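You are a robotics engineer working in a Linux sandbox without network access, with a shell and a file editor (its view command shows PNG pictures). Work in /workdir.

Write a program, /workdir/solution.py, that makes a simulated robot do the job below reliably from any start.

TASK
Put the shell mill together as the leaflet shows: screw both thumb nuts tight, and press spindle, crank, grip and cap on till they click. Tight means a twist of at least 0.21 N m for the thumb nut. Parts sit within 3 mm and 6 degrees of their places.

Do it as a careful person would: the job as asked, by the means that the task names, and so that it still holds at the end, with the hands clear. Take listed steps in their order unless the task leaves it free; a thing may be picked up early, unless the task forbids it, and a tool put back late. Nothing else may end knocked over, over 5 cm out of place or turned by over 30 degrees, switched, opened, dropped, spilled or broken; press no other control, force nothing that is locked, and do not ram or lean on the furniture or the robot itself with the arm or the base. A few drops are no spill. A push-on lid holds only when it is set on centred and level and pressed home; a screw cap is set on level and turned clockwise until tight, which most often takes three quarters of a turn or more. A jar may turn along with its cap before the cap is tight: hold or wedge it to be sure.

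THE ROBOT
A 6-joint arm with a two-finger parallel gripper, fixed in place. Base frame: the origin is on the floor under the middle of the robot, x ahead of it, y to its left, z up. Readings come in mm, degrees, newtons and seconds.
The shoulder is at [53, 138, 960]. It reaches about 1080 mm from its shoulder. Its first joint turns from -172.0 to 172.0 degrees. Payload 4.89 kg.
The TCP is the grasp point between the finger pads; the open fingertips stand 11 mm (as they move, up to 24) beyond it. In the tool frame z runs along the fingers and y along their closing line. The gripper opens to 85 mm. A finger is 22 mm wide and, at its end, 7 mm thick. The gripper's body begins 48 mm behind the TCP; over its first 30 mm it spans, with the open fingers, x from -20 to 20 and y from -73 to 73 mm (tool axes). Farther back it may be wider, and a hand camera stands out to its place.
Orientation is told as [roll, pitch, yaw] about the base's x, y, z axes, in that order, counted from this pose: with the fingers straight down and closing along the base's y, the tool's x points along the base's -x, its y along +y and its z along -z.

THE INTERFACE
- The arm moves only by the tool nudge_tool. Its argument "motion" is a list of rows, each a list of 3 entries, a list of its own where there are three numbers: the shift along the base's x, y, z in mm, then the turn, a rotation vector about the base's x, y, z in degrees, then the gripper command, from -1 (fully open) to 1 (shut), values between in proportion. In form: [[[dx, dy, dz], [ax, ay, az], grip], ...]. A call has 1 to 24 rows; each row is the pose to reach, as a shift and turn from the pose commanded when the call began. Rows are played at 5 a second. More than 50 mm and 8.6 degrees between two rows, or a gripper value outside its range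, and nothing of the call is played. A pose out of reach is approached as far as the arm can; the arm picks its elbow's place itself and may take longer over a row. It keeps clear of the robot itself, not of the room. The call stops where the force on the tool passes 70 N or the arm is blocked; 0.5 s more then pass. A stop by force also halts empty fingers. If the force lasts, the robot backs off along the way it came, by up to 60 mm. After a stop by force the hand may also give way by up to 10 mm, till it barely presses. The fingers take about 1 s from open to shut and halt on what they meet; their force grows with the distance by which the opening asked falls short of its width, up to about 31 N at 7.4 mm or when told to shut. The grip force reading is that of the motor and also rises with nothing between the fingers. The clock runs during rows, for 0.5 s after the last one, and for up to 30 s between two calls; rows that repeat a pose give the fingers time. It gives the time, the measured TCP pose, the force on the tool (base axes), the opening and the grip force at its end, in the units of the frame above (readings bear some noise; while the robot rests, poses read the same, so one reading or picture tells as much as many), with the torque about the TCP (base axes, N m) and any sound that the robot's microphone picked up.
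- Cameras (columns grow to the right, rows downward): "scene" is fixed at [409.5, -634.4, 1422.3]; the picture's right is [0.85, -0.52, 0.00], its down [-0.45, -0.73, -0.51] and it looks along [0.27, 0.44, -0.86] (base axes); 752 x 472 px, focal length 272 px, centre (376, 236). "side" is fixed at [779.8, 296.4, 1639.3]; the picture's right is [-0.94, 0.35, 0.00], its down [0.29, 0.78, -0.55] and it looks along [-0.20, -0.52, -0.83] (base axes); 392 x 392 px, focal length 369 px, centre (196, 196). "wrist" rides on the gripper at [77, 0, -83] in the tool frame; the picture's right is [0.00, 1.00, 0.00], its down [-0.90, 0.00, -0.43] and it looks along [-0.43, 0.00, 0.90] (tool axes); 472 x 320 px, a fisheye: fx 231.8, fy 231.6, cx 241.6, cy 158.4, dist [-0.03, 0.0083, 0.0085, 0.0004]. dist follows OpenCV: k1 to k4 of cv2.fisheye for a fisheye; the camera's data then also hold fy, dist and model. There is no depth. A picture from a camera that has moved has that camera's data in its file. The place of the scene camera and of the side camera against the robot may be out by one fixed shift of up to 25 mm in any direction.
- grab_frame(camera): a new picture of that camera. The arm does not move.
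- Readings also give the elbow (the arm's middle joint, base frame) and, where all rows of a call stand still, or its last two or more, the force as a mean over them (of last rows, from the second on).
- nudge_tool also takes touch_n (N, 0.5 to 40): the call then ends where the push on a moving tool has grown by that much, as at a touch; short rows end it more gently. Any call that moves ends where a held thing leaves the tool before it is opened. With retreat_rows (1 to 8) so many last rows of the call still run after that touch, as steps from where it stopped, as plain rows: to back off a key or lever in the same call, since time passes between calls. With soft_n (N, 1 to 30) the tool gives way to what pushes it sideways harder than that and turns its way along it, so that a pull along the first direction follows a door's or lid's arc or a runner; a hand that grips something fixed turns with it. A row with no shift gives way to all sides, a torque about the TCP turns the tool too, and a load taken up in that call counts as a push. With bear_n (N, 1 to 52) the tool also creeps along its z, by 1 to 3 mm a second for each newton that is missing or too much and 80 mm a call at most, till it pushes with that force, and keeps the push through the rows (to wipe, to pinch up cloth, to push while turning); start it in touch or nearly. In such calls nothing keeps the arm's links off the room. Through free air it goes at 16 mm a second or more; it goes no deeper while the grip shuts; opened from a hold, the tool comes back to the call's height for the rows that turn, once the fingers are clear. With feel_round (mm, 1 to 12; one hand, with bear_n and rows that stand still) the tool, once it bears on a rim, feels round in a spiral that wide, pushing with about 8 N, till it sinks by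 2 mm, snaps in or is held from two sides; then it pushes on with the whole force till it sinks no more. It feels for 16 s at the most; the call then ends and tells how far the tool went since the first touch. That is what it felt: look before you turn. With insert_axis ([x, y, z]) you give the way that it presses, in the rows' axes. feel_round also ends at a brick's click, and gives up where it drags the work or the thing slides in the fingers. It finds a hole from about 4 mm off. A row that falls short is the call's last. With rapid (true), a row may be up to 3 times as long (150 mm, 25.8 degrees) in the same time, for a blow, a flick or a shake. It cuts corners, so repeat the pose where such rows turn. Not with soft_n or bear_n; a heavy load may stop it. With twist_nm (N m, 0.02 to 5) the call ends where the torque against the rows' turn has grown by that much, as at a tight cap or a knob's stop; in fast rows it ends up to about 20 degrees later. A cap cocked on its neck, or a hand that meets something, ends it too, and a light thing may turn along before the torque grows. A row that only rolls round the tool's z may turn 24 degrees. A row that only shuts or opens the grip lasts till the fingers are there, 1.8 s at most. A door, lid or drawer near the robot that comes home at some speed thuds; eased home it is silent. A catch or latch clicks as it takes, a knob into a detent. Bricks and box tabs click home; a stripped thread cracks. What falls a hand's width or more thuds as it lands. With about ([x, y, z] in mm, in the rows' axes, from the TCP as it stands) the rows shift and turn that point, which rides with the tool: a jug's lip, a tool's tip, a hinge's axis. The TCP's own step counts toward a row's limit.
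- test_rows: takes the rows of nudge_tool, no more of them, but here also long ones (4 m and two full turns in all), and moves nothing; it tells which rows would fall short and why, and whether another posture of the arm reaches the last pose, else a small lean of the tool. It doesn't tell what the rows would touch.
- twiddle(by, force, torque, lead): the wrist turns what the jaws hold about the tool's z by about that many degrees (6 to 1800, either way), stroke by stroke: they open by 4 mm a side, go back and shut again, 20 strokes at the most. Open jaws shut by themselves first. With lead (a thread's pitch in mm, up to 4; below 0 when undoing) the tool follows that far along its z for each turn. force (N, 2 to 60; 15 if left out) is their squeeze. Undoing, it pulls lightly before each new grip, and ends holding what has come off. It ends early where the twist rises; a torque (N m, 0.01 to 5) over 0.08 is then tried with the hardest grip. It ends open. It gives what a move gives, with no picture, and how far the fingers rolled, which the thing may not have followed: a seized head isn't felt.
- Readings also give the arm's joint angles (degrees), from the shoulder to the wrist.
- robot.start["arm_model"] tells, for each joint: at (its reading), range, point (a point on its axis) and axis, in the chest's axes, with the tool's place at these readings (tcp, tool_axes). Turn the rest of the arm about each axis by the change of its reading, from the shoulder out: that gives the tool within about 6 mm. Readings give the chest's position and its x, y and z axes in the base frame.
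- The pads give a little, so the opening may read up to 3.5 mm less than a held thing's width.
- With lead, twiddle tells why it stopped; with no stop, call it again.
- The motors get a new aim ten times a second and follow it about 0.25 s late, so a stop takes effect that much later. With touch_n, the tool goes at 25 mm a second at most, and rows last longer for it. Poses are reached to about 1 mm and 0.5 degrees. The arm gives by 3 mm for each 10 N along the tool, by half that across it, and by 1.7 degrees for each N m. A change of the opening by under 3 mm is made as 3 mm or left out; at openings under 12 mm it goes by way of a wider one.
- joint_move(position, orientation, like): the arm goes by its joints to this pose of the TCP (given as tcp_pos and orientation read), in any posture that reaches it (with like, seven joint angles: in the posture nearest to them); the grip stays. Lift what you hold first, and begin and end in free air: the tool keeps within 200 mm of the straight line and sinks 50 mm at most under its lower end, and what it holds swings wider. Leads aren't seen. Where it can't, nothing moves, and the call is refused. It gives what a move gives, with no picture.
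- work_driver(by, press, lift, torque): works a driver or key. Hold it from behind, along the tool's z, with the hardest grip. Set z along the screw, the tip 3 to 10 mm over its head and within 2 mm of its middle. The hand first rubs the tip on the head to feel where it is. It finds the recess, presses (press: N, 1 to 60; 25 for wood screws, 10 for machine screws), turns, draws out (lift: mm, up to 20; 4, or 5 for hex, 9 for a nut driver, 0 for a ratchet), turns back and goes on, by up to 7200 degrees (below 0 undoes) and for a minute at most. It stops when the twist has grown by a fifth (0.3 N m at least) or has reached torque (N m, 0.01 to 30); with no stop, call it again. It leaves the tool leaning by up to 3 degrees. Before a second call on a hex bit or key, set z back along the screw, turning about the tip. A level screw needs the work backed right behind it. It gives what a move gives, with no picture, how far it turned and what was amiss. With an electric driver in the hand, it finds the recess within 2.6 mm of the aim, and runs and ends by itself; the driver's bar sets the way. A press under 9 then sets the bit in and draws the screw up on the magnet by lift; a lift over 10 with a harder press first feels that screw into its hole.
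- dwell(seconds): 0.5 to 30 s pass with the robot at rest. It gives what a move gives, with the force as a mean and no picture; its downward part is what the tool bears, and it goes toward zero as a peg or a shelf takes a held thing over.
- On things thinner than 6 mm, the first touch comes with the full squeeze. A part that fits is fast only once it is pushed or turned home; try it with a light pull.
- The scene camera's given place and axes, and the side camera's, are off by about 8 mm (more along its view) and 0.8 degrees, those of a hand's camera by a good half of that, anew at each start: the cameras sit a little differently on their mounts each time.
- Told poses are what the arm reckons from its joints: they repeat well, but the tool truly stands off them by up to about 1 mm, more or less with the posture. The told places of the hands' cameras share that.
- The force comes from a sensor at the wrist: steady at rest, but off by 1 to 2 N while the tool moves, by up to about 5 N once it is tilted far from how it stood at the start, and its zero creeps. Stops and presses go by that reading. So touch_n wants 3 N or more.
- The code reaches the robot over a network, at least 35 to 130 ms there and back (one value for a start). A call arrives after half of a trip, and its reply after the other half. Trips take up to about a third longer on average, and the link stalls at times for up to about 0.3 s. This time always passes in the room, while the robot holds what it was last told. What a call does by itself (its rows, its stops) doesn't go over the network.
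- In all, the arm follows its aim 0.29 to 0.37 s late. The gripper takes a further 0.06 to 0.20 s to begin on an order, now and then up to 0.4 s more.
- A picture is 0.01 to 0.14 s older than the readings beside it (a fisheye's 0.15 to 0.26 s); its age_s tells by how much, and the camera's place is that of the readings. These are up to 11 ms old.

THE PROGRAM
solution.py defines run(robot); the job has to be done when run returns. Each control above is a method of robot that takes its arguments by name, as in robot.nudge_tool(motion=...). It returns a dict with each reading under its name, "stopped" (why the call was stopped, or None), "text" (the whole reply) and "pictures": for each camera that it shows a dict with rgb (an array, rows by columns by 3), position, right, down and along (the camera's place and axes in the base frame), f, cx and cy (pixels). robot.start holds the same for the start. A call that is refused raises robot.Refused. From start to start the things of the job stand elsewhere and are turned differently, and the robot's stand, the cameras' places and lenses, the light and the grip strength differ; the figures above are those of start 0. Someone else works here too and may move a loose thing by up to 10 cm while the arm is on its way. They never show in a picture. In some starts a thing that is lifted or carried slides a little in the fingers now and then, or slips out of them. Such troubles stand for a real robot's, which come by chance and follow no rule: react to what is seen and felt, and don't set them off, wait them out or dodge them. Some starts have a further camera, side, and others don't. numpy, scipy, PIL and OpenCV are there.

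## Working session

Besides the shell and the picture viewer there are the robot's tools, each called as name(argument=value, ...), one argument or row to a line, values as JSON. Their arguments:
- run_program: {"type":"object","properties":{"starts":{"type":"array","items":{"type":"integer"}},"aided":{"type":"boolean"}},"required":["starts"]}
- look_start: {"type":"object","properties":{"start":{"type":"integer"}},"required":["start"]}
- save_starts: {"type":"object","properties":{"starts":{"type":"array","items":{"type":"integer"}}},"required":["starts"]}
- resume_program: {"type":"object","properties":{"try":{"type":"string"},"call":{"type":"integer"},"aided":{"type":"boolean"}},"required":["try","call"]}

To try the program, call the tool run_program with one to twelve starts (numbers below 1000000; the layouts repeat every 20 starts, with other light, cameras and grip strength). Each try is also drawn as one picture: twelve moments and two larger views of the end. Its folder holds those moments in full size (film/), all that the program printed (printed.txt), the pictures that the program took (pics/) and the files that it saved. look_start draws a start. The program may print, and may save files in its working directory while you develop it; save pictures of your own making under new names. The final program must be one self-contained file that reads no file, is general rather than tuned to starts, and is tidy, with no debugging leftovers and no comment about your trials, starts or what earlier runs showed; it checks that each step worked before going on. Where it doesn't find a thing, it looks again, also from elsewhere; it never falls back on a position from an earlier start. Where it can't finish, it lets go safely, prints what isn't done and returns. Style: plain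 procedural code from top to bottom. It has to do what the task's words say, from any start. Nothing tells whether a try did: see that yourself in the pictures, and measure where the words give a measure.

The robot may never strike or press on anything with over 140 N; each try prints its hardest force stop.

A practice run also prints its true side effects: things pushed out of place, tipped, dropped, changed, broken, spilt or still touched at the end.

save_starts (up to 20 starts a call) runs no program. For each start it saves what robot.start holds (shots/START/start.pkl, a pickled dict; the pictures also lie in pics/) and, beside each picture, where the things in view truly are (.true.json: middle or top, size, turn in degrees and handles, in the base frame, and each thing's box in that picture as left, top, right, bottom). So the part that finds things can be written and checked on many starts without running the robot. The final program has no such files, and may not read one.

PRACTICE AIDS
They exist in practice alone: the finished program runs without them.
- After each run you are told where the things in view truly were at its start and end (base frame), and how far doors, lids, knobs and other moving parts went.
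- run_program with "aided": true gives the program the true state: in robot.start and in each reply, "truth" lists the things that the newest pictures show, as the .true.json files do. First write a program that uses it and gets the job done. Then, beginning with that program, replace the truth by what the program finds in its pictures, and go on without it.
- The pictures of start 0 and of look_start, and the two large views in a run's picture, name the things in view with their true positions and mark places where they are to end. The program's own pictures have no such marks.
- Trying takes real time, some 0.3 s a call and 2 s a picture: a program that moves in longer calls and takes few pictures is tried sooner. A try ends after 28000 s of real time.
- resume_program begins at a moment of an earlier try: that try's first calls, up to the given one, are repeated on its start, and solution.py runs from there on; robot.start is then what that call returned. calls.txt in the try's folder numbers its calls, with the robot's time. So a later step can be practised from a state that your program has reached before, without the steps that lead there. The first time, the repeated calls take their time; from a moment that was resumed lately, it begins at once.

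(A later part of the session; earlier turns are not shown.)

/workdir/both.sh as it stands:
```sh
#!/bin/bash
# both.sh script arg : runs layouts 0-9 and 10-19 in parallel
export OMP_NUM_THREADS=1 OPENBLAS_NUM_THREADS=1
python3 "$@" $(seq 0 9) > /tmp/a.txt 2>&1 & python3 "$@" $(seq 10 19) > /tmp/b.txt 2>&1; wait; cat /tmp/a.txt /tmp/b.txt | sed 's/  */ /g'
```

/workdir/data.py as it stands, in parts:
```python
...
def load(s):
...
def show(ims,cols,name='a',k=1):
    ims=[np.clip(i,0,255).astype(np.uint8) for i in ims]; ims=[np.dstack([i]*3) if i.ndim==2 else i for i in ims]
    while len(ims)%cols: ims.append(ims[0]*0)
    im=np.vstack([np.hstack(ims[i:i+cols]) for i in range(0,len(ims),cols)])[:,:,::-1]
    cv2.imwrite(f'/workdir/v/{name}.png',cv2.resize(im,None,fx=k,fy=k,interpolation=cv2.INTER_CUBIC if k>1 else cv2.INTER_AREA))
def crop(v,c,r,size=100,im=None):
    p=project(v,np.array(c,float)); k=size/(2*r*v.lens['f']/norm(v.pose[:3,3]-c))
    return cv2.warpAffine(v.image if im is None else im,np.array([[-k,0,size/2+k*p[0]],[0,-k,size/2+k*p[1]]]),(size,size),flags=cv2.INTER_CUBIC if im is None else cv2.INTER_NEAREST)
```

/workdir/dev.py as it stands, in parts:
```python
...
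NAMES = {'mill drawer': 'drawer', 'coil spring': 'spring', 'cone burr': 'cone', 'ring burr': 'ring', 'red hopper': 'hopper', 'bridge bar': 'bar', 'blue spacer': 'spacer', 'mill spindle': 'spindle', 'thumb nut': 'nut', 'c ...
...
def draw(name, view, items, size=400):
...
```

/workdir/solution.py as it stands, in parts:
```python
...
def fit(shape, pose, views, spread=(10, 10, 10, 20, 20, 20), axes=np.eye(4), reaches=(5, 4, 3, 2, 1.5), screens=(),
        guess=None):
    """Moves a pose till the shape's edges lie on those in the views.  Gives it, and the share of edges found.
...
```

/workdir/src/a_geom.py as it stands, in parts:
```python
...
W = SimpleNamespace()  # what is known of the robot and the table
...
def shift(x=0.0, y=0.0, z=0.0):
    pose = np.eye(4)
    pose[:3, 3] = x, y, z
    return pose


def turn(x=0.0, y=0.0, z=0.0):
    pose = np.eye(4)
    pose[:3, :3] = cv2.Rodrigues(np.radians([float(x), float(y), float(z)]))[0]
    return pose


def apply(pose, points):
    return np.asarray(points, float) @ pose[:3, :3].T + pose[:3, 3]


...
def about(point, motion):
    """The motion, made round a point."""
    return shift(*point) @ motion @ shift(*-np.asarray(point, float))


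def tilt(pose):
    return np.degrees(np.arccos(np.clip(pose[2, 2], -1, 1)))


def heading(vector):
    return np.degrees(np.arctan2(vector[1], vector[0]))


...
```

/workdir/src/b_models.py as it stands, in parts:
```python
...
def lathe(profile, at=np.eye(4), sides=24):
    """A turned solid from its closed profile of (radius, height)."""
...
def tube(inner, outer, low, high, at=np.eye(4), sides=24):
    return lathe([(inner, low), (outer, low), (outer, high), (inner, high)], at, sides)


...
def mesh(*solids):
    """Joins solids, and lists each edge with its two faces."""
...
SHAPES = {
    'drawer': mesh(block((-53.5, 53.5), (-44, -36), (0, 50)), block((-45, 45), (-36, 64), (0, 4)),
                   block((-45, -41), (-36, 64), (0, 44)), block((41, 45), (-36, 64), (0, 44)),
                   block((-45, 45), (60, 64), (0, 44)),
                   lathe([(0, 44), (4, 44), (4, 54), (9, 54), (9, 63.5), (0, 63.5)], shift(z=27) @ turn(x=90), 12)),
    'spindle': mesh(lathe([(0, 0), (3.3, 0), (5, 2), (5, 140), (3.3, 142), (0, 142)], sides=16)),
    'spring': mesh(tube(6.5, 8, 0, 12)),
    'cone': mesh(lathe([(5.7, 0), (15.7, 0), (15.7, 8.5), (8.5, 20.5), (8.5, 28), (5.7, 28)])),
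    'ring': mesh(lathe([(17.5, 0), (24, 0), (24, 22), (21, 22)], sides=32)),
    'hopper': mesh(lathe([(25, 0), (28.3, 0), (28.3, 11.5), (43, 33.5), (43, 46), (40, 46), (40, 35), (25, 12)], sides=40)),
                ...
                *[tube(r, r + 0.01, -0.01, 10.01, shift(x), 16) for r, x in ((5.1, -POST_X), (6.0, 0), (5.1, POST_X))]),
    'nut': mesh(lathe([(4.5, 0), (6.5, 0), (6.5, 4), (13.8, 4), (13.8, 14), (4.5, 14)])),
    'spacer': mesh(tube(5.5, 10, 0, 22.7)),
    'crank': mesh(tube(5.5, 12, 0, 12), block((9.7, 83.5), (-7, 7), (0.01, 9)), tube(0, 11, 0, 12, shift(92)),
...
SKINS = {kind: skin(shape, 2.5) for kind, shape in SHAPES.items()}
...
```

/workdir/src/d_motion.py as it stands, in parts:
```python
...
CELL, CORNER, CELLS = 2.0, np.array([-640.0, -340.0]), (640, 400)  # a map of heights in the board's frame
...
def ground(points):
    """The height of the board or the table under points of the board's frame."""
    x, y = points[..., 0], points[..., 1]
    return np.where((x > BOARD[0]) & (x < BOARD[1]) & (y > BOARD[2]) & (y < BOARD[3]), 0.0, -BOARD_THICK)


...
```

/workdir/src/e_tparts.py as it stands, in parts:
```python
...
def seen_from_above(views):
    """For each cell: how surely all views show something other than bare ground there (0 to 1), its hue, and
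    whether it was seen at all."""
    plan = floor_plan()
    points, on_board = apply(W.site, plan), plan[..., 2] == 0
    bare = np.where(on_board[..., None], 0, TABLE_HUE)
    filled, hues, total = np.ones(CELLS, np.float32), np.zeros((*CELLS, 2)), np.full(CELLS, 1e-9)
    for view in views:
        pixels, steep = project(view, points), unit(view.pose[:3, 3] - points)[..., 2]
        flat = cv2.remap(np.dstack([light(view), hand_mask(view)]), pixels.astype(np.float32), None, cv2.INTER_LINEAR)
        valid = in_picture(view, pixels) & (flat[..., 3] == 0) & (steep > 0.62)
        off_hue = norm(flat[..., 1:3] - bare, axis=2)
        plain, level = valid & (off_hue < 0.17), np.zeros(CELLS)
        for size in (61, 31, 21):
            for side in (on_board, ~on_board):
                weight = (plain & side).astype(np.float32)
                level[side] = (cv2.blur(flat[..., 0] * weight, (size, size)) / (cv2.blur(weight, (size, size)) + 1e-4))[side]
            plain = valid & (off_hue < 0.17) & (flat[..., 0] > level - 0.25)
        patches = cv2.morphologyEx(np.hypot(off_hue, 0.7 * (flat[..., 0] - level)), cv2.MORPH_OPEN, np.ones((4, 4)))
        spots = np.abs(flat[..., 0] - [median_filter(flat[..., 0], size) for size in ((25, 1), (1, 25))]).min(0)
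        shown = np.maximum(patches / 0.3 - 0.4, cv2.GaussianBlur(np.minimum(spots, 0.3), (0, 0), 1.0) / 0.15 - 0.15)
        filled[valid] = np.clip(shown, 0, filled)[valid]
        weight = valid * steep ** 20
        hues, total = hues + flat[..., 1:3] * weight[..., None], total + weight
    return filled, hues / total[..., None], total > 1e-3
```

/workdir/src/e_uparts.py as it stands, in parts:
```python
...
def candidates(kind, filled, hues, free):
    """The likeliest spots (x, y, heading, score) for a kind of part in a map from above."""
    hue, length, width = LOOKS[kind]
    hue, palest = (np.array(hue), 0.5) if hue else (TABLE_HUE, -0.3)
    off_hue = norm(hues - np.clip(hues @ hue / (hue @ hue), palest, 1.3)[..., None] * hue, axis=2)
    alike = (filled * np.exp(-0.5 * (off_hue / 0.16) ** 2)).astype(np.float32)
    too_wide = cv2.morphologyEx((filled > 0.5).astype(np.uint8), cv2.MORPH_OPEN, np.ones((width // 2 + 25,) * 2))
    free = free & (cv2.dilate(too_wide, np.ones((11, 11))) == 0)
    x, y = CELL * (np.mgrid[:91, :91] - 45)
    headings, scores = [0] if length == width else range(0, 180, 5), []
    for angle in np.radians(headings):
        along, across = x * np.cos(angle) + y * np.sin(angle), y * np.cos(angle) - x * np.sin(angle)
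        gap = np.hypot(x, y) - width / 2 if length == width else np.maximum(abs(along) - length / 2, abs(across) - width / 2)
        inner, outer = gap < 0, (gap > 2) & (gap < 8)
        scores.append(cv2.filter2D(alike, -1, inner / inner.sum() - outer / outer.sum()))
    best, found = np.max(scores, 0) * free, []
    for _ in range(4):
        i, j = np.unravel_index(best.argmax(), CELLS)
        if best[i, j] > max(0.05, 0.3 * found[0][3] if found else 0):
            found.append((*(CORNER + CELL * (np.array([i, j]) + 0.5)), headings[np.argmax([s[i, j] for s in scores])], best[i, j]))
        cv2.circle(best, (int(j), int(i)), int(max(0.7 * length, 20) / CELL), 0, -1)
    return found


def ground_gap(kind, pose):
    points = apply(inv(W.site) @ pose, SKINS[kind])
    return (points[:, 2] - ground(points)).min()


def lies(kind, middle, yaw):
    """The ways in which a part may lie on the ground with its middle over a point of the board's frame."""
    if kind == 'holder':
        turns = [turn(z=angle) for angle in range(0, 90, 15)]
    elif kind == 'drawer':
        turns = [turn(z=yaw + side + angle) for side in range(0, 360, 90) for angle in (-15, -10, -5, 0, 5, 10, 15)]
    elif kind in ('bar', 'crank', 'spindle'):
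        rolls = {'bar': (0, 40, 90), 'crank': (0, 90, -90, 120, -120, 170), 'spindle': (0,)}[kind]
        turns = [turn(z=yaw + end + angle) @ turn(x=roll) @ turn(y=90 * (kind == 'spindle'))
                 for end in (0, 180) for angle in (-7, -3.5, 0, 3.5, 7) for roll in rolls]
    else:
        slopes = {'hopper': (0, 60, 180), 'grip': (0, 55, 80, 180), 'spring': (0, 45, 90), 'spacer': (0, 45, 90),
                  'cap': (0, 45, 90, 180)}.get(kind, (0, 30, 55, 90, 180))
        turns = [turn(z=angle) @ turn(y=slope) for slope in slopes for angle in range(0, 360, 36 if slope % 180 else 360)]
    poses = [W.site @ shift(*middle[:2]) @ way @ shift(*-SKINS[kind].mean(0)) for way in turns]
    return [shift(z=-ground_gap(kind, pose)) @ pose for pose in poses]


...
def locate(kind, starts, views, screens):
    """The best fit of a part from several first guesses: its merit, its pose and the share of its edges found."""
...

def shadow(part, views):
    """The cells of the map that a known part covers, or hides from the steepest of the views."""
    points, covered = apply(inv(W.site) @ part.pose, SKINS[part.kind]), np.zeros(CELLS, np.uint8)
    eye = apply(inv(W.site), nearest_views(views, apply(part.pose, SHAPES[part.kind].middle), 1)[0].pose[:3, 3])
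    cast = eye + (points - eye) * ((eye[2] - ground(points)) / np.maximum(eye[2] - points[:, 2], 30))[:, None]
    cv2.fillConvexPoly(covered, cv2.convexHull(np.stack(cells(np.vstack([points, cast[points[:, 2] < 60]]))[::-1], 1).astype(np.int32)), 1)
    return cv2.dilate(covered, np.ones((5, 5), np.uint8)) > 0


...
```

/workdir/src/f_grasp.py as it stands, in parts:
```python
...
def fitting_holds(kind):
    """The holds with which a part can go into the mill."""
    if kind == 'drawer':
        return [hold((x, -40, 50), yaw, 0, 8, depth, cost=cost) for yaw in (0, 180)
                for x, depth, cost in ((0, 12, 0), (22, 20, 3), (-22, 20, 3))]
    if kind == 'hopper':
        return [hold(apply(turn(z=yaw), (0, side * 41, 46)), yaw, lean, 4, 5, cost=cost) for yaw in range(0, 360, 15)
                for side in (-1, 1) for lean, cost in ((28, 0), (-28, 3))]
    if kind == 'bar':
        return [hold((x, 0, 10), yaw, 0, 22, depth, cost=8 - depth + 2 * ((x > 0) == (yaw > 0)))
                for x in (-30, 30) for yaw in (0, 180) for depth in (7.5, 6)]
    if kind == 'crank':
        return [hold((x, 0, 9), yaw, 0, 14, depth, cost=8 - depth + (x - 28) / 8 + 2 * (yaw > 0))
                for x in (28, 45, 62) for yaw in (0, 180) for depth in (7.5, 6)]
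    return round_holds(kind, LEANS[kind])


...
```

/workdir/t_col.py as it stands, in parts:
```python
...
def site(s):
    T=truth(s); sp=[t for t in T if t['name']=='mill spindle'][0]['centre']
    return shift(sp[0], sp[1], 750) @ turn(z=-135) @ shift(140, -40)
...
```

```bash
cd /workdir; python3 - <<'E'
s=open('/workdir/src/e_uparts.py').read()
s=s.replace("""    too_wide = cv2.morphologyEx((filled > 0.5).astype(np.uint8), cv2.MORPH_OPEN, np.ones((width // 2 + 25,) * 2))
    free = free & (cv2.dilate(too_wide, np.ones((11, 11))) == 0)
""","""    _, patches, sizes, _ = cv2.connectedComponentsWithStats((alike > 0.25).astype(np.uint8))
    alike[(patches > 0) & (sizes[patches, cv2.CC_STAT_AREA] * CELL ** 2 > 4 * length * width + 1000)] *= 0.25
""")
open('/workdir/src/e_uparts.py','w').write(s)
E
export OMP_NUM_THREADS=1 OPENBLAS_NUM_THREADS=1; (V=1 python3 t_find.py 1 4 17 > /tmp/a.txt 2>&1 & V=1 python3 t_find.py 0 6 7 19 > /tmp/b.txt 2>&1; wait); cat /tmp/a.txt /tmp/b.txt | sed 's/  */ /g' | grep -E "^ (nut|spring|crank)|^[0-9]" | sed 's/ax \[[^]]*\]//' | cut -c1-130
```

```text
 crank [ 149. -149. 35.] [ 149. -146. 0.] [ 192.2 -126.8 10.8]  tilt 88.3 yaw -145.8 0.78 0.68 96
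 crank [-35. 103. 0.] [-35. 98. -10.] [16.4 90.1 20.8]  tilt 117.3 yaw 177.8 0.46 0.29 37
 crank [-371. 119. 135.] [-371. 113. -10.] [-350.6 52.2 11.6]  tilt 177.0 yaw 129.0 0.34 0.27 -7
 crank [ -37. -201. 90.] [ -37. -196. -10.] [ -46.6 -271.8 8.4]  tilt 92.9 yaw 85.4 0.46 0.24 14
 nut [339. -49. 0.] [339. -49. 0.] [338. -49.7 -1.7]  tilt 3.0 yaw 113.6 0.84 0.79 30
 nut [-141. 55. 0.] [-141. 53. 0.] [-125.6 39.7 14.8]  tilt 59.0 yaw 168.4 0.48 0.38 7
 nut [-59. 97. 0.] [-59. 95. -10.] [-58.1 82.3 4.1]  tilt 65.2 yaw 107.5 0.37 0.36 1
 nut [-143. 35. 0.] [-143. 34. 0.] [-160.5 33.3 16.5]  tilt 88.7 yaw 81.9 0.54 0.33 11
 nut [-141. 55. 0.] [-141. 53. 0.] [-125.6 39.7 14.8]  tilt 59.0 yaw 168.4 0.48 0.38 7
 nut [-59. 97. 0.] [-59. 95. -10.] [-58.1 82.3 4.1]  tilt 65.2 yaw 107.5 0.37 0.36 1
 nut [-143. 35. 0.] [-143. 34. 0.] [-160.5 33.3 16.5]  tilt 88.7 yaw 81.9 0.54 0.33 11
 nut [-29. 97. 0.] [-29. 95. -10.] [-51.1 82.2 5. ]  tilt 63.8 yaw 110.4 0.32 0.27 7
 spring [ -17. -115. 0.] [ -17. -114. 0.] [ -8.2 -110.8 5.9]  tilt 90.3 yaw -69.6 0.74 0.4 20
 spring [345. 11. 0.] [345. 10. -10.] [336. 25.5 6.3]  tilt 48.4 yaw -140.6 0.54 0.4 7
 spring [347. -11. 0.] [347. -12. -10.] [352.9 -29.7 3.8]  tilt 92.4 yaw 74.4 0.56 0.35 8
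 spring [ 5. 105. 0.] [ 5. 103. -10.] [-16.8 102.2 -4.1]  tilt 64.1 yaw 100.0 0.63 0.31 9
4 13 15s nut e486.4 tilt 89/0 ((0.54), 0.33, 4)
 crank [ 337. -165. 40.] [ 337. -161. 0.] [ 301.1 -187.8 16.4]  tilt 96.8 yaw 36.7 0.64 0.59 49
 crank [ -49. -159. 20.] [ -49. -156. 0.] [ -73.6 -184.2 21.2]  tilt 114.6 yaw 24.9 0.38 0.27 3
 crank [-29. 105. 0.] [-29. 100. -10.] [-74.4 130.1 22.2]  tilt 120.9 yaw 10.0 0.55 0.27 26
 crank [-109. -215. 60.] [-109. -210. -10.] [-136.9 -258.8 7.5]  tilt 86.9 yaw 68.5 0.31 0.19 -14
 nut [237. 67. 0.] [237. 65. 0.] [239.5 62.7 0.7]  tilt 8.0 yaw -116.4 0.77 0.75 36
 nut [ 217. -203. 0.] [ 217. -201. -10.] [ 217.4 -192.2 -3.2]  tilt 44.2 yaw -66.2 0.71 0.5 21
 nut [-141. 55. 0.] [-141. 53. 0.] [-138. 52.4 12.2]  tilt 66.0 yaw -38.0 0.45 0.26 4
 nut [-143. 35. 0.] [-143. 34. 0.] [-151.2 18.8 13.4]  tilt 86.7 yaw 135.5 0.51 0.25 6
 nut [ 217. -203. 0.] [ 217. -201. -10.] [ 217.4 -192.2 -3.2]  tilt 44.2 yaw -66.2 0.71 0.5 21
 nut [-141. 55. 0.] [-141. 53. 0.] [-138. 52.4 12.2]  tilt 66.0 yaw -38.0 0.45 0.26 4
 nut [-143. 35. 0.] [-143. 34. 0.] [-151.2 18.8 13.4]  tilt 86.7 yaw 135.5 0.51 0.25 6
 nut [545. 131. 0.] [545. 128. -10.] [528.2 133.7 -0.1]  tilt 62.2 yaw 107.8 0.65 0.25 8
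 spring [-331. 5. 0.] [-331. 4. 0.] [-325. 2.2 1.4]  tilt 6.6 yaw -5.7 0.6 0.36 16
 spring [ 349. -139. 0.] [ 349. -138. -10.] [ 348.2 -133.2 -2.2]  tilt 79.1 yaw -65.3 0.54 0.32 7
 spring [-343. -37. 0.] [-343. -37. -10.] [-338.4 -43.5 4.8]  tilt 81.9 yaw -165.3 0.46 0.29 5
 spring [-65. 107. 0.] [-65. 105. -10.] [-69. 144.2 3. ]  tilt 118.7 yaw 100.0 0.71 0.28 10
17 13 15s cap e2.2 tilt 102/86 ((0.79), 0.76, 1)
 crank [ 199. -187. 160.] [ 199. -182. 0.] [ 151.6 -176.8 -1.5]  tilt 19.9 yaw -15.6 0.57 0.73 23
 crank [-349. -123. 90.] [-349. -120. -10.] [-339.6 -176.2 4.3]  tilt 87.8 yaw 90.5 0.49 0.29 6
 nut [ 227. -121. 0.] [ 227. -120. 0.] [ 226.1 -120. 0. ]  tilt 4.4 yaw 11.0 0.8 0.87 39
 nut [291. 23. 0.] [291. 22. 0.] [287.2 20. -0.1]  tilt 3.2 yaw -80.7 0.77 0.74 39
 nut [-143. 35. 0.] [-143. 34. 0.] [-166.6 32.4 10.1]  tilt 68.6 yaw 24.2 0.49 0.31 7
 nut [291. 23. 0.] [291. 22. 0.] [287.2 20. -0.1]  tilt 3.2 yaw -80.7 0.77 0.74 39
 nut [-143. 35. 0.] [-143. 34. 0.] [-166.6 32.4 10.1]  tilt 68.6 yaw 24.2 0.49 0.31 7
 nut [-133. 53. 0.] [-133. 52. 0.] [-123.9 34.8 7.2]  tilt 42.6 yaw 172.8 0.5 0.22 11
 spring [-133. -171. 0.] [-133. -169. 0.] [-135.3 -171.3 -1.5]  tilt 10.9 yaw 3.7 0.74 0.82 22
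 spring [-345. -85. 0.] [-345. -84. -10.] [-349. -93.4 0.8]  tilt 96.2 yaw -120.3 0.64 0.27 9
6 13 12s crank e12.9 tilt 20/108 ((0.57), 0.73, 2)
 crank [ 177. -121. 165.] [ 177. -119. 0.] [ 217.3 -140.2 11.7]  tilt 88.2 yaw 165.3 0.75 0.72 105
 crank [-299. 37. 0.] [-299. 34. 0.] [-350.8 52.6 0. ]  tilt 17.8 yaw -6.5 0.38 0.29 0
 crank [ 23. 101. 0.] [ 23. 96. -10.] [-16.8 89.5 19.5]  tilt 115.2 yaw 0.8 0.51 0.28 35
 crank [-181. -159. 135.] [-181. -155. 0.] [-214.7 -152.7 11.6]  tilt 83.4 yaw -38.1 0.24 0.23 -27
 nut [237. -7. 0.] [237. -8. 0.] [231.5 -8.9 2.3]  tilt 8.1 yaw -80.3 0.77 0.69 35
 nut [257. 49. 0.] [257. 48. 0.] [258.3 47.9 -1.1]  tilt 17.4 yaw -93.2 0.74 0.65 29
 nut [-143. 37. 0.] [-143. 36. 0.] [-121.6 39.8 15.5]  tilt 78.1 yaw 171.9 0.41 0.3 6
 nut [-137. 57. 0.] [-137. 55. 0.] [-122. 39.9 15.4]  tilt 76.9 yaw 163.4 0.43 0.26 7
 nut [257. 49. 0.] [257. 48. 0.] [258.3 47.9 -1.1]  tilt 17.4 yaw -93.2 0.74 0.65 29
 nut [-143. 37. 0.] [-143. 36. 0.] [-121.6 39.8 15.5]  tilt 78.1 yaw 171.9 0.41 0.3 6
 nut [-137. 57. 0.] [-137. 55. 0.] [-122. 39.9 15.4]  tilt 76.9 yaw 163.4 0.43 0.26 7
 spring [ 71. 101. 0.] [ 71. 99. -10.] [ 55.5 111.7 0.2]  tilt 115.0 yaw 80.3 0.58 0.41 4
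 spring [ -3. 103. 0.] [ -3. 101. -10.] [ 23.8 109.5 5. ]  tilt 115.5 yaw 83.8 0.48 0.29 3
 spring [ 357. -185. 0.] [ 357. -183. -10.] [ 331.9 -167.9 -6.7]  tilt 66.5 yaw -107.4 0.65 0.28 2
 spring [ 37. 105. 0.] [ 37. 103. -10.] [ 31.8 100.7 -4.7]  tilt 65.1 yaw 98.9 0.6 0.25 8
7 13 15s spring e337.8 tilt 65/0 ((0.6), 0.25, 4)
 crank [247. 43. 85.] [247. 40. 0.] [234.2 -7.3 12.1]  tilt 89.2 yaw 86.3 0.71 0.61 101
 crank [-271. -93. 155.] [-271. -92. 0.] [-245.7 -107.2 7.8]  tilt 11.3 yaw 155.6 0.41 0.3 1
 crank [ 25. 105. 0.] [ 25. 100. -10.] [59.1 91.8 18.5]  tilt 117.1 yaw 179.5 0.53 0.28 42
 crank [-173. -173. 135.] [-173. -169. 0.] [-212.4 -166.8 11.9]  tilt 93.1 yaw -36.1 0.21 0.26 -32
 nut [ 255. -111. 0.] [ 255. -110. 0.] [ 252.7 -109.9 0.1]  tilt 0.8 yaw 74.4 0.81 0.81 47
 nut [323. 47. 0.] [323. 45. 0.] [319.2 44.8 0.7]  tilt 8.0 yaw 1.7 0.76 0.7 37
 nut [-143. 37. 0.] [-143. 36. 0.] [-128.6 29.6 7.8]  tilt 57.6 yaw 101.7 0.4 0.32 6
 nut [-137. 57. 0.] [-137. 55. 0.] [-123.3 39.1 14.9]  tilt 70.1 yaw 148.5 0.41 0.28 4
 nut [323. 47. 0.] [323. 45. 0.] [319.2 44.8 0.7]  tilt 8.0 yaw 1.7 0.76 0.7 37
 nut [-143. 37. 0.] [-143. 36. 0.] [-128.6 29.6 7.8]  tilt 57.6 yaw 101.7 0.4 0.32 6
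 nut [-137. 57. 0.] [-137. 55. 0.] [-123.3 39.1 14.9]  tilt 70.1 yaw 148.5 0.41 0.28 4
 spring [-217. 119. 0.] [-217. 117. -10.] [-212.7 121.3 -1.2]  tilt 98.7 yaw 76.5 0.66 0.62 12
 spring [ 71. 103. 0.] [ 71. 101. -10.] [64.9 89.4 -3. ]  tilt 63.1 yaw 69.3 0.6 0.37 9
 spring [-287. -87. 0.] [-287. -87. 0.] [-289.7 -93.6 1.6]  tilt 96.2 yaw -102.2 0.42 0.33 1
 spring [ -9. 107. 0.] [ -9. 105. -10.] [ 18.3 103.3 -4.2]  tilt 63.2 yaw 99.4 0.59 0.3 7
19 13 15s 
```

```bash
cd /workdir; sed -i 's/cast\[points\[:, 2\] < 60\]/cast[points[:, 2] < 110]/' src/e_uparts.py; sed -i 's/weight = valid \* steep \*\* 20/weight = valid * steep ** 6/' src/e_tparts.py
./both.sh t_find.py 1 | grep -v "s $"; echo; ./both.sh t_find.py 0 | grep -v "s $"
cat > t_close.py <<'E'
from t_find import *
for s in map(int,sys.argv[2:]):
    d=load(s); parts=pickle.load(open(f'v/parts{s}.pkl','rb')); W.parts=parts; out=[]; res=[]; t0=time.time()
    for t in d.things:
        k=NAMES[t['name']]; vs=[v for v in d.close if v.kind==k and v.centre==t['centre']]
        if len(vs)<2 or (sys.argv[1]!='all' and k not in sys.argv[1]): continue
        p=min([p for p in parts if p.kind==k],key=lambda p:norm(apply(p.pose,SHAPES[k].middle)-t['centre']))
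        mid=apply(inv(W.site)@p.pose,SKINS[k].mean(0))
        if norm(apply(p.pose,SHAPES[k].middle)-t['centre'])>25: mid=apply(inv(W.site),t['centre'])
        screens=[(SHAPES[o.kind],o.pose) for o in parts if o is not p and norm(o.pose[:3,3]-p.pose[:3,3])<150]
        value,pose,share=locate(k,[p.pose]+lies(k,mid,heading((inv(W.site)@p.pose)[:3,0])),vs,[])
        m=apply(pose,SHAPES[k].middle); e=m-t['centre']; a=tilt(pose); da=min(abs(a-t['tilt']),abs(180-a-t['tilt'])) if k in('spring','spacer','bar') else abs(a-t['tilt'])
        res.append((k,pose,share,value,e,da))
        if norm(e)>2.2 or da>4 or share<.55: out.append(f"{k} e{norm(e):.1f} {a:.0f}/{t['tilt']:.0f} sh{share:.2f} m{value:.0f} g{ground_gap(k,pose):.1f}")
    print(s,f'{time.time()-t0:.0f}s',' | '.join(out),flush=True); pickle.dump(res,open(f'v/close{s}.pkl','wb'))
E
echo; ./both.sh t_close.py all
```

```text
1 13 24s crank e330.1 tilt 116/95 ((0.54), 0.24, 4)
4 13 22s nut e133.7 tilt 54/0 ((0.61), 0.21, 4)
8 13 17s spring e7.7 tilt 32/0 ((0.69), 0.75, 2)
9 13 13s crank e3.1 tilt 11/0 ((0.72), 0.88, 1)
13 13 19s spring e4.7 tilt 55/0 ((0.72), 0.54, 4)
17 13 21s grip e4.1 tilt 54/80 ((0.64), 0.69, 4) | cap e2.2 tilt 102/86 ((0.79), 0.75, 1)
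18 13 18s spring e4.9 tilt 92/0 ((0.71), 0.69, 3)
19 13 15s drawer e19.4 tilt 1/0 ((0.53), 0.13, 4)

1 13 12s crank e249.7 tilt 79/95 ((0.46), 0.19, 4) | nut e80.8 tilt 83/0 ((0.52), 0.13, 4) | grip e171.0 tilt 47/81 ((0.54), 0.21, 4)
3 13 12s crank e3.1 tilt 80/90 ((0.68), 0.74, 2)
6 13 12s crank e12.9 tilt 20/108 ((0.57), 0.73, 2)
7 13 14s spring e5.7 tilt 44/0 ((0.73), 0.24, 4)
8 13 16s crank e348.4 tilt 116/93 ((0.56), 0.21, 4)
13 13 12s spring e5.1 tilt 24/0 ((0.77), 0.55, 4)
16 13 13s hopper e17.6 tilt 58/0 ((0.44), 0.26, 2)
17 13 13s spring e7.9 tilt 57/0 ((0.65), 0.54, 4)
19 13 23s drawer e24.1 tilt 2/0 ((0.5), 0.55, 2)

0 6s ring e2.3 2/0 sh0.69 m86 g-2.6
1 5s ring e2.3 2/0 sh0.74 m135 g-1.4 | crank e223.8 76/95 sh0.55 m1 g-18.7
2 6s nut e1.2 4/0 sh0.79 m60 g0.2 | nut e2.2 5/0 sh0.80 m66 g0.9
3 6s 
4 6s bar e0.4 5/0 sh0.80 m212 g-0.9 | nut e1.5 5/0 sh0.76 m58 g0.6 | nut e1.6 5/0 sh0.70 m45 g1.3
5 5s nut e1.0 4/0 sh0.89 m84 g0.4
6 6s nut e1.7 4/0 sh0.82 m68 g-1.1 | nut e1.1 4/0 sh0.82 m66 g-1.0
7 6s nut e1.4 4/0 sh0.81 m67 g-0.5
8 7s nut e1.7 5/0 sh0.83 m69 g1.2 | nut e1.2 4/0 sh0.90 m84 g0.9 | crank e31.6 78/93 sh0.37 m0 g-19.3
9 4s bar e11.8 14/0 sh0.76 m152 g2.2
10 6s nut e1.7 4/0 sh0.76 m59 g-1.3 | grip e0.9 76/80 sh0.94 m68 g-0.7
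11 6s nut e0.9 4/0 sh0.74 m56 g-0.4
12 6s 
13 6s 
14 6s 
15 6s ring e3.0 2/0 sh0.67 m72 g-2.9 | nut e1.8 5/0 sh0.80 m65 g0.6 | grip e2.2 84/80 sh0.83 m51 g-0.5
16 4s nut e0.9 5/0 sh0.87 m78 g0.6
17 5s spring e2.3 3/0 sh0.66 m28 g-2.6 | crank e2.8 95/95 sh0.66 m94 g2.4
18 7s spring e1.9 8/0 sh0.40 m6 g-1.4 | nut e1.8 41/90 sh0.52 m19 g-2.7
19 6s nut e2.6 5/0 sh0.88 m82 g0.6
```

```bash
cd /workdir; python3 - <<'E'
s=open('/workdir/src/e_uparts.py').read()
s=s.replace("""    _, patches, sizes, _ = cv2.connectedComponentsWithStats((alike > 0.25).astype(np.uint8))
    alike[(patches > 0) & (sizes[patches, cv2.CC_STAT_AREA] * CELL ** 2 > 4 * length * width + 1000)] *= 0.25
""","""    if length <= 50:
        _, patches, sizes, _ = cv2.connectedComponentsWithStats((alike > 0.4).astype(np.uint8))
        alike[(patches > 0) & (sizes[patches, cv2.CC_STAT_AREA] * CELL ** 2 > 4 * length * width + 1000)] *= 0.4
""")
open('/workdir/src/e_uparts.py','w').write(s)
E
cat > t_top.py <<'E'
from data import *
ims=[]
for a in sys.argv[1:]:
    s,k=map(int,a.split(':'))
    d=load(s); least,hues,seen=seen_from_above(d.survey[7*k:7*k+7])
    rgb=np.exp(np.dstack([hues[...,0],0*least,-hues[...,1]])); rgb=255*rgb/rgb.max(2,keepdims=True)
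    im=(rgb*least[...,None]).astype(np.float32)
    ims.append(im.transpose(1,0,2)[::-1][140:-40,330:-60])
show(ims,3,k=1.8)
E
python3 t_top.py 4:1 1:0 16:0
```

```text
(no output)
```

View /workdir/v/a.png

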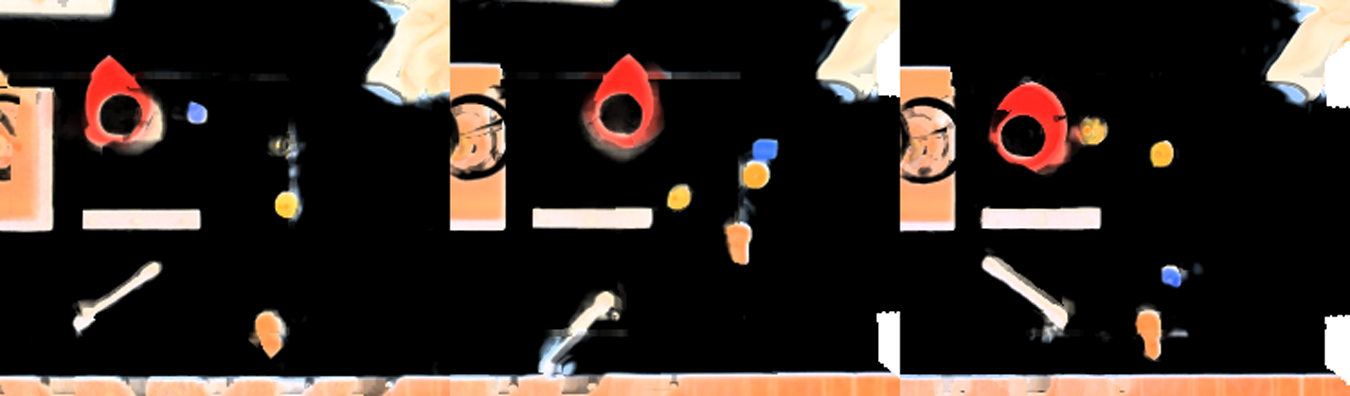

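```bash
cd /workdir; python3 - <<'E'
s=open('/workdir/src/e_tparts.py').read()
s=s.replace("    return filled, hues / total[..., None], total > 1e-3","""    hues /= total[..., None]
    return np.maximum(filled, np.clip(norm(hues - bare, axis=2) / 0.2 - 1.6, 0, 1)), hues, total > 1e-3""")
open('/workdir/src/e_tparts.py','w').write(s)
E
cat > t_show2.py <<'E'
from data import *
ims=[]
for a in sys.argv[1:]:
    s,k=a.split(':'); d=load(int(s)); res=pickle.load(open(f'v/close{s}.pkl','rb'))
    r=max([r for r in res if r[0]==k],key=lambda r:r[5]); m=apply(r[1],SHAPES[k].middle)
    t=min([t for t in d.things if NAMES[t['name']]==k],key=lambda t:norm(m-t['centre']))
    for v in [v for v in d.close if v.centre==t['centre']]: ims.append(draw(None,v,[(SHAPES[k],r[1])],230)[:,:,::-1])
show(ims,6)
E
python3 t_show2.py 2:nut 8:nut 18:nut 0:ring 15:ring 18:spring 17:spring 9:bar 4:bar
```

```text
(no output)
```

View /workdir/v/a.png

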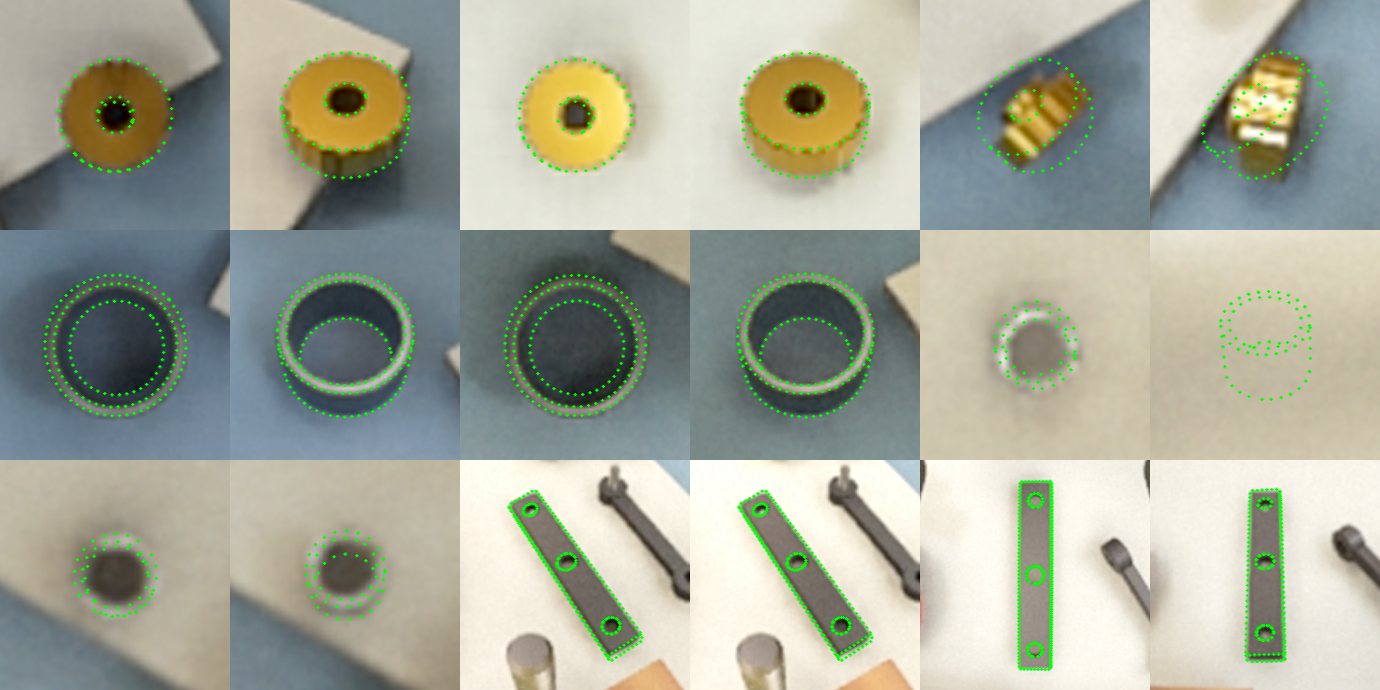

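```bash
cd /workdir; cat > t_nut.py <<'E'
from data import *
ims=[]
for s in (18,3,5,17):
    d=load(s)
    for t in d.things:
        if t['name']=='thumb nut' and t['tilt']>30:
            for v in [v for v in d.close if v.centre==t['centre']]: ims.append(crop(v,t['centre'],20,270))
show(ims,5)
E
python3 t_nut.py
```

```text
(no output)
```

View /workdir/v/a.png

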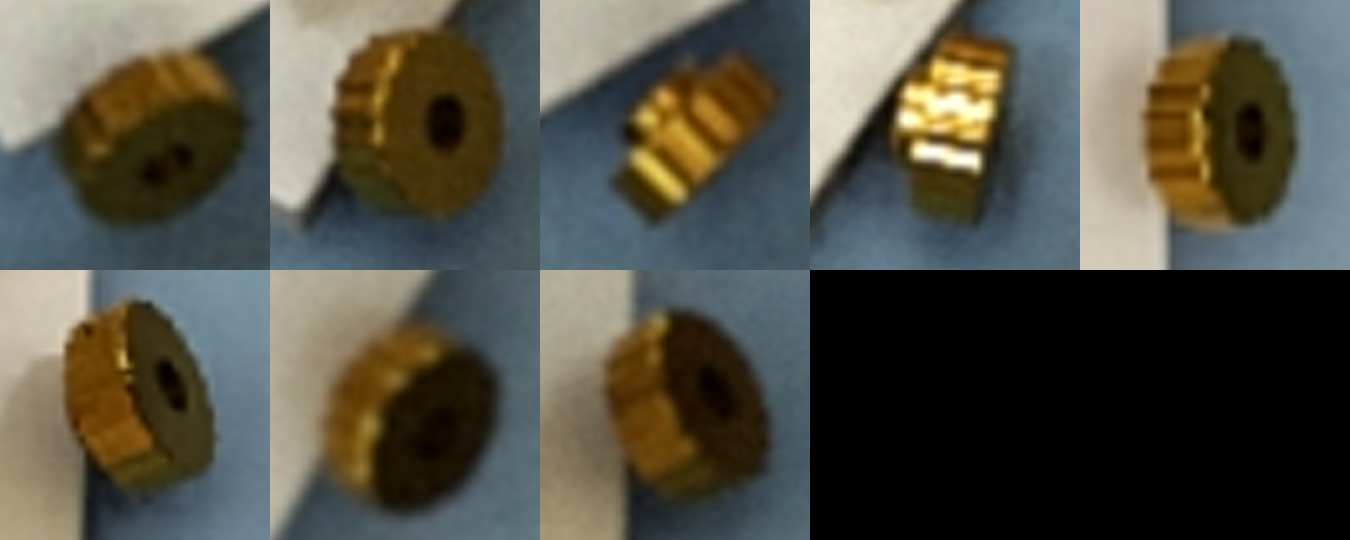

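```bash
cd /workdir; cat > t_dims.py <<'E'
from data import *
from scipy.optimize import least_squares
k=sys.argv[1]
make,p0={'nut':(lambda p: mesh(lathe([(p[0],0),(p[1],0),(p[1],p[2]),(p[3],p[2]),(p[3],p[4]),(p[0],p[4])])),[4.3,7,5,13.8,14]),
 'ring':(lambda p: mesh(lathe([(p[0],0),(p[1],0),(p[1],p[2]),(p[3],p[2])],sides=32)),[17.5,24,22,21]),
 'spring':(lambda p: mesh(tube(p[0],p[1],0,p[2])),[6.5,8,12]),
 'cone':(lambda p: mesh(lathe([(p[0],0),(p[1],0),(p[1],p[2]),(p[3],p[4]),(p[3],p[5]),(p[0],p[5])])),[5.7,15.7,8.5,8.5,20.5,28]),
 'spacer':(lambda p: mesh(tube(p[0],p[1],0,p[2])),[5.5,10,22.7])}[k]
cases=[]
for s in range(20):
    d=load(s)
    for t in d.things:
        vs=[v for v in d.close if v.centre==t['centre']]
        if NAMES[t['name']]==k and len(vs)==2 and t['tilt']==0 and (s,k)!=(18,'spring'):
            c=apply(inv(W.site),t['centre']); z=0 if c[2]>SHAPES[k].size[2]/2-5 else -10
            cases.append([W.site@shift(c[0],c[1],z),vs])
def score(p):
    sh=make(p); tot=0
    for c in cases:
        pose,share=fit(sh,c[0],c[1],(5,5,.01,.01,.01,.01),reaches=(2,1.5)); tot+=share
    return tot/len(cases)
for c in cases: c[0]=fit(make(p0),c[0],c[1],(5,5,.01,.01,.01,.01),reaches=(5,4,3,2,1.5))[0]
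p=np.array(p0,float); best=score(p); print(k,len(cases),best)
for st in (.6,.3,.3,.15):
    for i in range(len(p)):
        for sg in (1,-1):
            while True:
                q=p.copy(); q[i]+=sg*st; v=score(q)
                if v>best+1e-4: p,best=q,v
                else: break
print(k,p,best)
sh=make(p); r=[]
for c in cases:
    pose,_=fit(sh,c[0],c[1],(6,6,3,20,20,20),reaches=(3,2,1.5,1.5)); r.append((tilt(pose),(apply(pose,sh.middle)-apply(c[0],sh.middle))[2],norm((apply(pose,sh.middle)-apply(c[0],sh.middle))[:2])))
print('free: tilt, dz, dxy',np.mean(r,0),np.std(r,0),np.abs(r).max(0))
E
export OMP_NUM_THREADS=1 OPENBLAS_NUM_THREADS=1; (python3 t_dims.py nut; python3 t_dims.py spacer ) > /tmp/a.txt 2>&1 & (python3 t_dims.py ring; python3 t_dims.py spring; python3 t_dims.py cone) > /tmp/b.txt 2>&1; wait; cat /tmp/a.txt /tmp/b.txt
```

```text
nut 30 0.7179876000008799
nut [ 4.45  5.95  3.95 13.2  14.9 ] 0.7864233136547722
free: tilt, dz, dxy [ 1.11 -0.05  0.35] [0.44 0.59 0.22] [2.16 1.23 0.92]
spacer 15 0.7019045658958746
spacer [ 6.25  9.85 23.6 ] 0.8233233809816018
free: tilt, dz, dxy [0.56 0.19 0.42] [0.26 0.48 0.19] [0.95 1.16 0.72]
ring 19 0.6608392799459375
ring [17.5 22.8 22.9 20.4] 0.7894842780279054
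free: tilt, dz, dxy [ 0.33 -0.24  0.51] [0.17 0.46 0.31] [0.65 1.28 1.02]
spring 18 0.7871832916892136
spring [ 6.5   8.   11.85] 0.7894654719259854
free: tilt, dz, dxy [0.92 0.12 0.12] [0.59 0.46 0.08] [2.31 1.09 0.33]
cone 18 0.7881450610153671
cone [ 5.7  15.7   8.5   8.35 23.05 28.45] 0.8038183954370752
free: tilt, dz, dxy [0.34 0.09 0.17] [0.13 0.35 0.1 ] [0.71 0.65 0.36]
```

```bash
cd /workdir; python3 - <<'E'
s=open('/workdir/src/b_models.py').read()
s=s.replace("lathe([(4.5, 0), (6.5, 0), (6.5, 4), (13.8, 4), (13.8, 14), (4.5, 14)])","lathe([(4.4, 0), (6.6, 0), (6.6, 4.4), (13.2, 4.4), (13.2, 14.5), (4.4, 14.5)])")
s=s.replace("[(17.5, 0), (24, 0), (24, 22), (21, 22)]","[(17.5, 0), (22.9, 0), (22.9, 22.5), (20.4, 22.5)]")
s=s.replace("tube(5.5, 10, 0, 22.7)","tube(6.2, 9.9, 0, 23.2)").replace("(8.5, 20.5), (8.5, 28), (5.7, 28)","(8.4, 22.5), (8.4, 28.2), (5.7, 28.2)")
open('/workdir/src/b_models.py','w').write(s)
s=open('/workdir/src/e_uparts.py').read()
s=s.replace("def shadow(",'''def settle(kind, pose, views, screens):
    """Sets a part that lies nearly level on even ground exactly so, the right way up if both ways are alike."""
    shape = SHAPES[kind]
    middle = apply(pose, shape.middle)
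    if kind in ('spring', 'spacer', 'bar') and pose[2, 2] < 0:
        pose = pose @ about(shape.middle, turn(x=180))
    foot = ground(apply(inv(W.site) @ pose, SKINS[kind][SKINS[kind][:, 2] < 1]))
    even = np.ptp(foot) == 0 or ground(apply(inv(W.site) @ pose, SKINS[kind].mean(0))) == 0
    if tilt(pose) < (7 if even else 2):
        pose = shift(*middle) @ turn(z=heading(pose[:3, 0])) @ shift(*-shape.middle)
        pose = shift(z=-ground_gap(kind, pose)) @ pose
        pose = fit(shape, pose, views, (5, 5, 0.15, 0.01, 0.01, 10), reaches=(3, 2, 1.5), screens=screens)[0]
    return pose


def shadow(''')
s=s.replace("for angle in range(0, 360, 36 if slope % 180 else 360)]","for angle in range(0, 360, 24 if slope % 180 else 360)]")
open('/workdir/src/e_uparts.py','w').write(s)
s=open('/workdir/t_close.py').read().replace("        m=apply(pose","        pose=settle(k,pose,vs,[]); m=apply(pose").replace("norm(e)>2.2 or da>4","norm(e)>2.2 or da>3")
open('/workdir/t_close.py','w').write(s)
E
./both.sh t_find.py 1 | grep -v "s $"; echo; ./both.sh t_find.py 0 | grep -v "s $"; echo; ./both.sh t_close.py all | grep -v "s $"
```

```text
2 13 17s hopper e18.1 tilt 58/0 ((0.46), 0.29, 3) | spring e633.4 tilt 65/0 ((0.64), 0.53, 4)
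3 13 18s hopper e42.8 tilt 66/0 ((0.7), 0.15, 4)
4 13 27s nut e235.1 tilt 63/0 ((0.81), 0.33, 4)
5 13 18s hopper e45.2 tilt 64/0 ((0.43), 0.27, 4) | spring e5.0 tilt 32/0 ((0.71), 0.43, 4)
6 13 16s hopper e34.6 tilt 66/0 ((0.49), 0.3, 3)
8 13 18s spring e9.6 tilt 31/0 ((0.68), 0.75, 4)
9 13 26s crank e3.1 tilt 11/0 ((0.72), 0.88, 4)
10 13 18s hopper e42.9 tilt 58/0 ((0.65), 0.31, 3)
11 13 15s hopper e30.5 tilt 61/0 ((0.42), 0.15, 3)
13 13 16s spring e5.0 tilt 83/0 ((0.72), 0.54, 4)
14 13 20s hopper e21.2 tilt 56/0 ((0.4), 0.32, 3)
15 13 18s hopper e31.8 tilt 65/0 ((0.6), 0.31, 2)
18 13 28s hopper e32.6 tilt 61/0 ((0.41), 0.24, 3) | spring e4.9 tilt 92/0 ((0.71), 0.69, 4)
19 13 26s drawer e857.0 tilt 1/0 ((0.39), 0.33, 4)

0 13 25s hopper e39.6 tilt 66/0 ((0.65), 0.29, 2)
1 13 19s hopper e23.8 tilt 57/0 ((0.35), 0.1, 3)
2 13 23s hopper e58.8 tilt 65/0 ((0.48), 0.27, 3)
3 13 22s hopper e14.5 tilt 173/0 ((0.41), 0.29, 3) | crank e3.1 tilt 80/90 ((0.68), 0.74, 4)
4 13 20s hopper e14.3 tilt 57/0 ((0.4), 0.28, 3)
5 13 19s drawer e26.2 tilt 6/9 ((0.63), 0.66, 3) | hopper e21.1 tilt 61/0 ((0.48), 0.11, 4) | spring e11.6 tilt 66/0 ((0.79), 0.52, 4)
6 13 17s hopper e34.1 tilt 66/0 ((0.64), 0.24, 3) | crank e12.9 tilt 20/108 ((0.57), 0.73, 4)
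7 13 16s hopper e30.6 tilt 61/0 ((0.39), 0.29, 2) | spring e5.7 tilt 44/0 ((0.73), 0.24, 4)
8 13 16s hopper e19.7 tilt 57/0 ((0.43), 0.3, 3)
9 13 18s hopper e419.2 tilt 60/0 ((0.76), 0.1, 4) | cap e393.1 tilt 101/0 ((0.57), 0.16, 4)
11 13 19s hopper e32.3 tilt 60/0 ((0.43), 0.19, 2)
12 13 26s hopper e31.4 tilt 55/0 ((0.41), 0.1, 4)
13 13 21s hopper e17.7 tilt 175/0 ((0.4), 0.31, 3) | spring e6.9 tilt 23/0 ((0.79), 0.55, 4)
14 13 19s hopper e19.8 tilt 173/0 ((0.42), 0.25, 3)
15 13 20s hopper e18.2 tilt 63/0 ((0.42), 0.25, 4)
16 13 18s hopper e33.2 tilt 65/0 ((0.58), 0.29, 3)
17 13 17s hopper e52.2 tilt 62/0 ((0.48), 0.37, 2) | nut e180.3 tilt 56/0 ((0.53), 0.13, 4) | grip e545.8 tilt 57/80 ((0.49), 0.46, 4) | spring e8.4 tilt 54/0 ((0.62), 0.54, 4)
18 13 18s hopper e31.8 tilt 62/0 ((0.41), 0.31, 3) | nut e5.3 tilt 87/90 ((0.67), 0.61, 4)
19 13 16s drawer e18.2 tilt 1/0 ((0.51), 0.56, 3)

5 3s spring e19.3 88/0 sh0.70 m29 g-0.4
8 4s crank e1.8 89/93 sh0.70 m123 g1.1
9 2s bar e11.8 14/0 sh0.76 m152 g2.2
10 4s grip e1.0 75/80 sh0.94 m67 g-1.0
15 4s grip e2.3 84/80 sh0.81 m51 g-0.7
17 4s crank e2.8 95/95 sh0.66 m94 g2.4 | grip e0.9 76/80 sh0.81 m60 g-1.0
18 4s spring e1.9 8/0 sh0.40 m6 g-1.4
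19 3s spring e1.1 12/0 sh0.87 m56 g-1.9
```

```bash
cd /workdir; python3 - <<'E'
s=open('/workdir/src/e_tparts.py').read()
s=s.replace("""    hues /= total[..., None]
    return np.maximum(filled, np.clip(norm(hues - bare, axis=2) / 0.2 - 1.6, 0, 1)), hues, total > 1e-3""","    return filled, hues / total[..., None], total > 1e-3")
s=s.replace("steep ** 6","steep ** 12")
open('/workdir/src/e_tparts.py','w').write(s)
s=open('/workdir/src/e_uparts.py').read()
s=s.replace("""    poses = [W.site @ shift(*middle[:2]) @ way""","""    if kind == 'hopper':
        turns += [shift(x, y) for x in (-22, 0, 22) for y in (-22, 0, 22)]
    poses = [W.site @ shift(*middle[:2]) @ way""")
open('/workdir/src/e_uparts.py','w').write(s)
E
./both.sh t_find.py 1 | grep -v "s $"; echo; ./both.sh t_find.py 0 | grep -v "s $"; echo; ./both.sh t_close.py all | grep -v "s $"
```

```text
4 13 19s nut e235.1 tilt 63/0 ((0.81), 0.33, 4)
5 13 21s spring e5.0 tilt 32/0 ((0.71), 0.43, 4)
8 13 21s spring e9.6 tilt 31/0 ((0.68), 0.76, 2)
9 13 24s crank e3.1 tilt 11/0 ((0.72), 0.88, 4)
13 13 18s spring e5.0 tilt 83/0 ((0.72), 0.54, 4)
18 13 34s spring e4.9 tilt 92/0 ((0.71), 0.69, 3)

3 13 21s crank e3.1 tilt 80/90 ((0.68), 0.73, 4)
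5 13 29s spring e11.6 tilt 66/0 ((0.79), 0.52, 4)
6 13 19s crank e12.9 tilt 20/108 ((0.57), 0.73, 4)
7 13 21s spring e5.7 tilt 44/0 ((0.73), 0.24, 4)
13 13 20s spring e6.9 tilt 23/0 ((0.79), 0.55, 4)
17 13 21s spring e8.4 tilt 54/0 ((0.62), 0.54, 4)
19 13 29s drawer e24.1 tilt 2/0 ((0.5), 0.56, 3)
Still running in the background as job /tmp/bash_jobs.1000/6978b453add7 (pid 4799).
```

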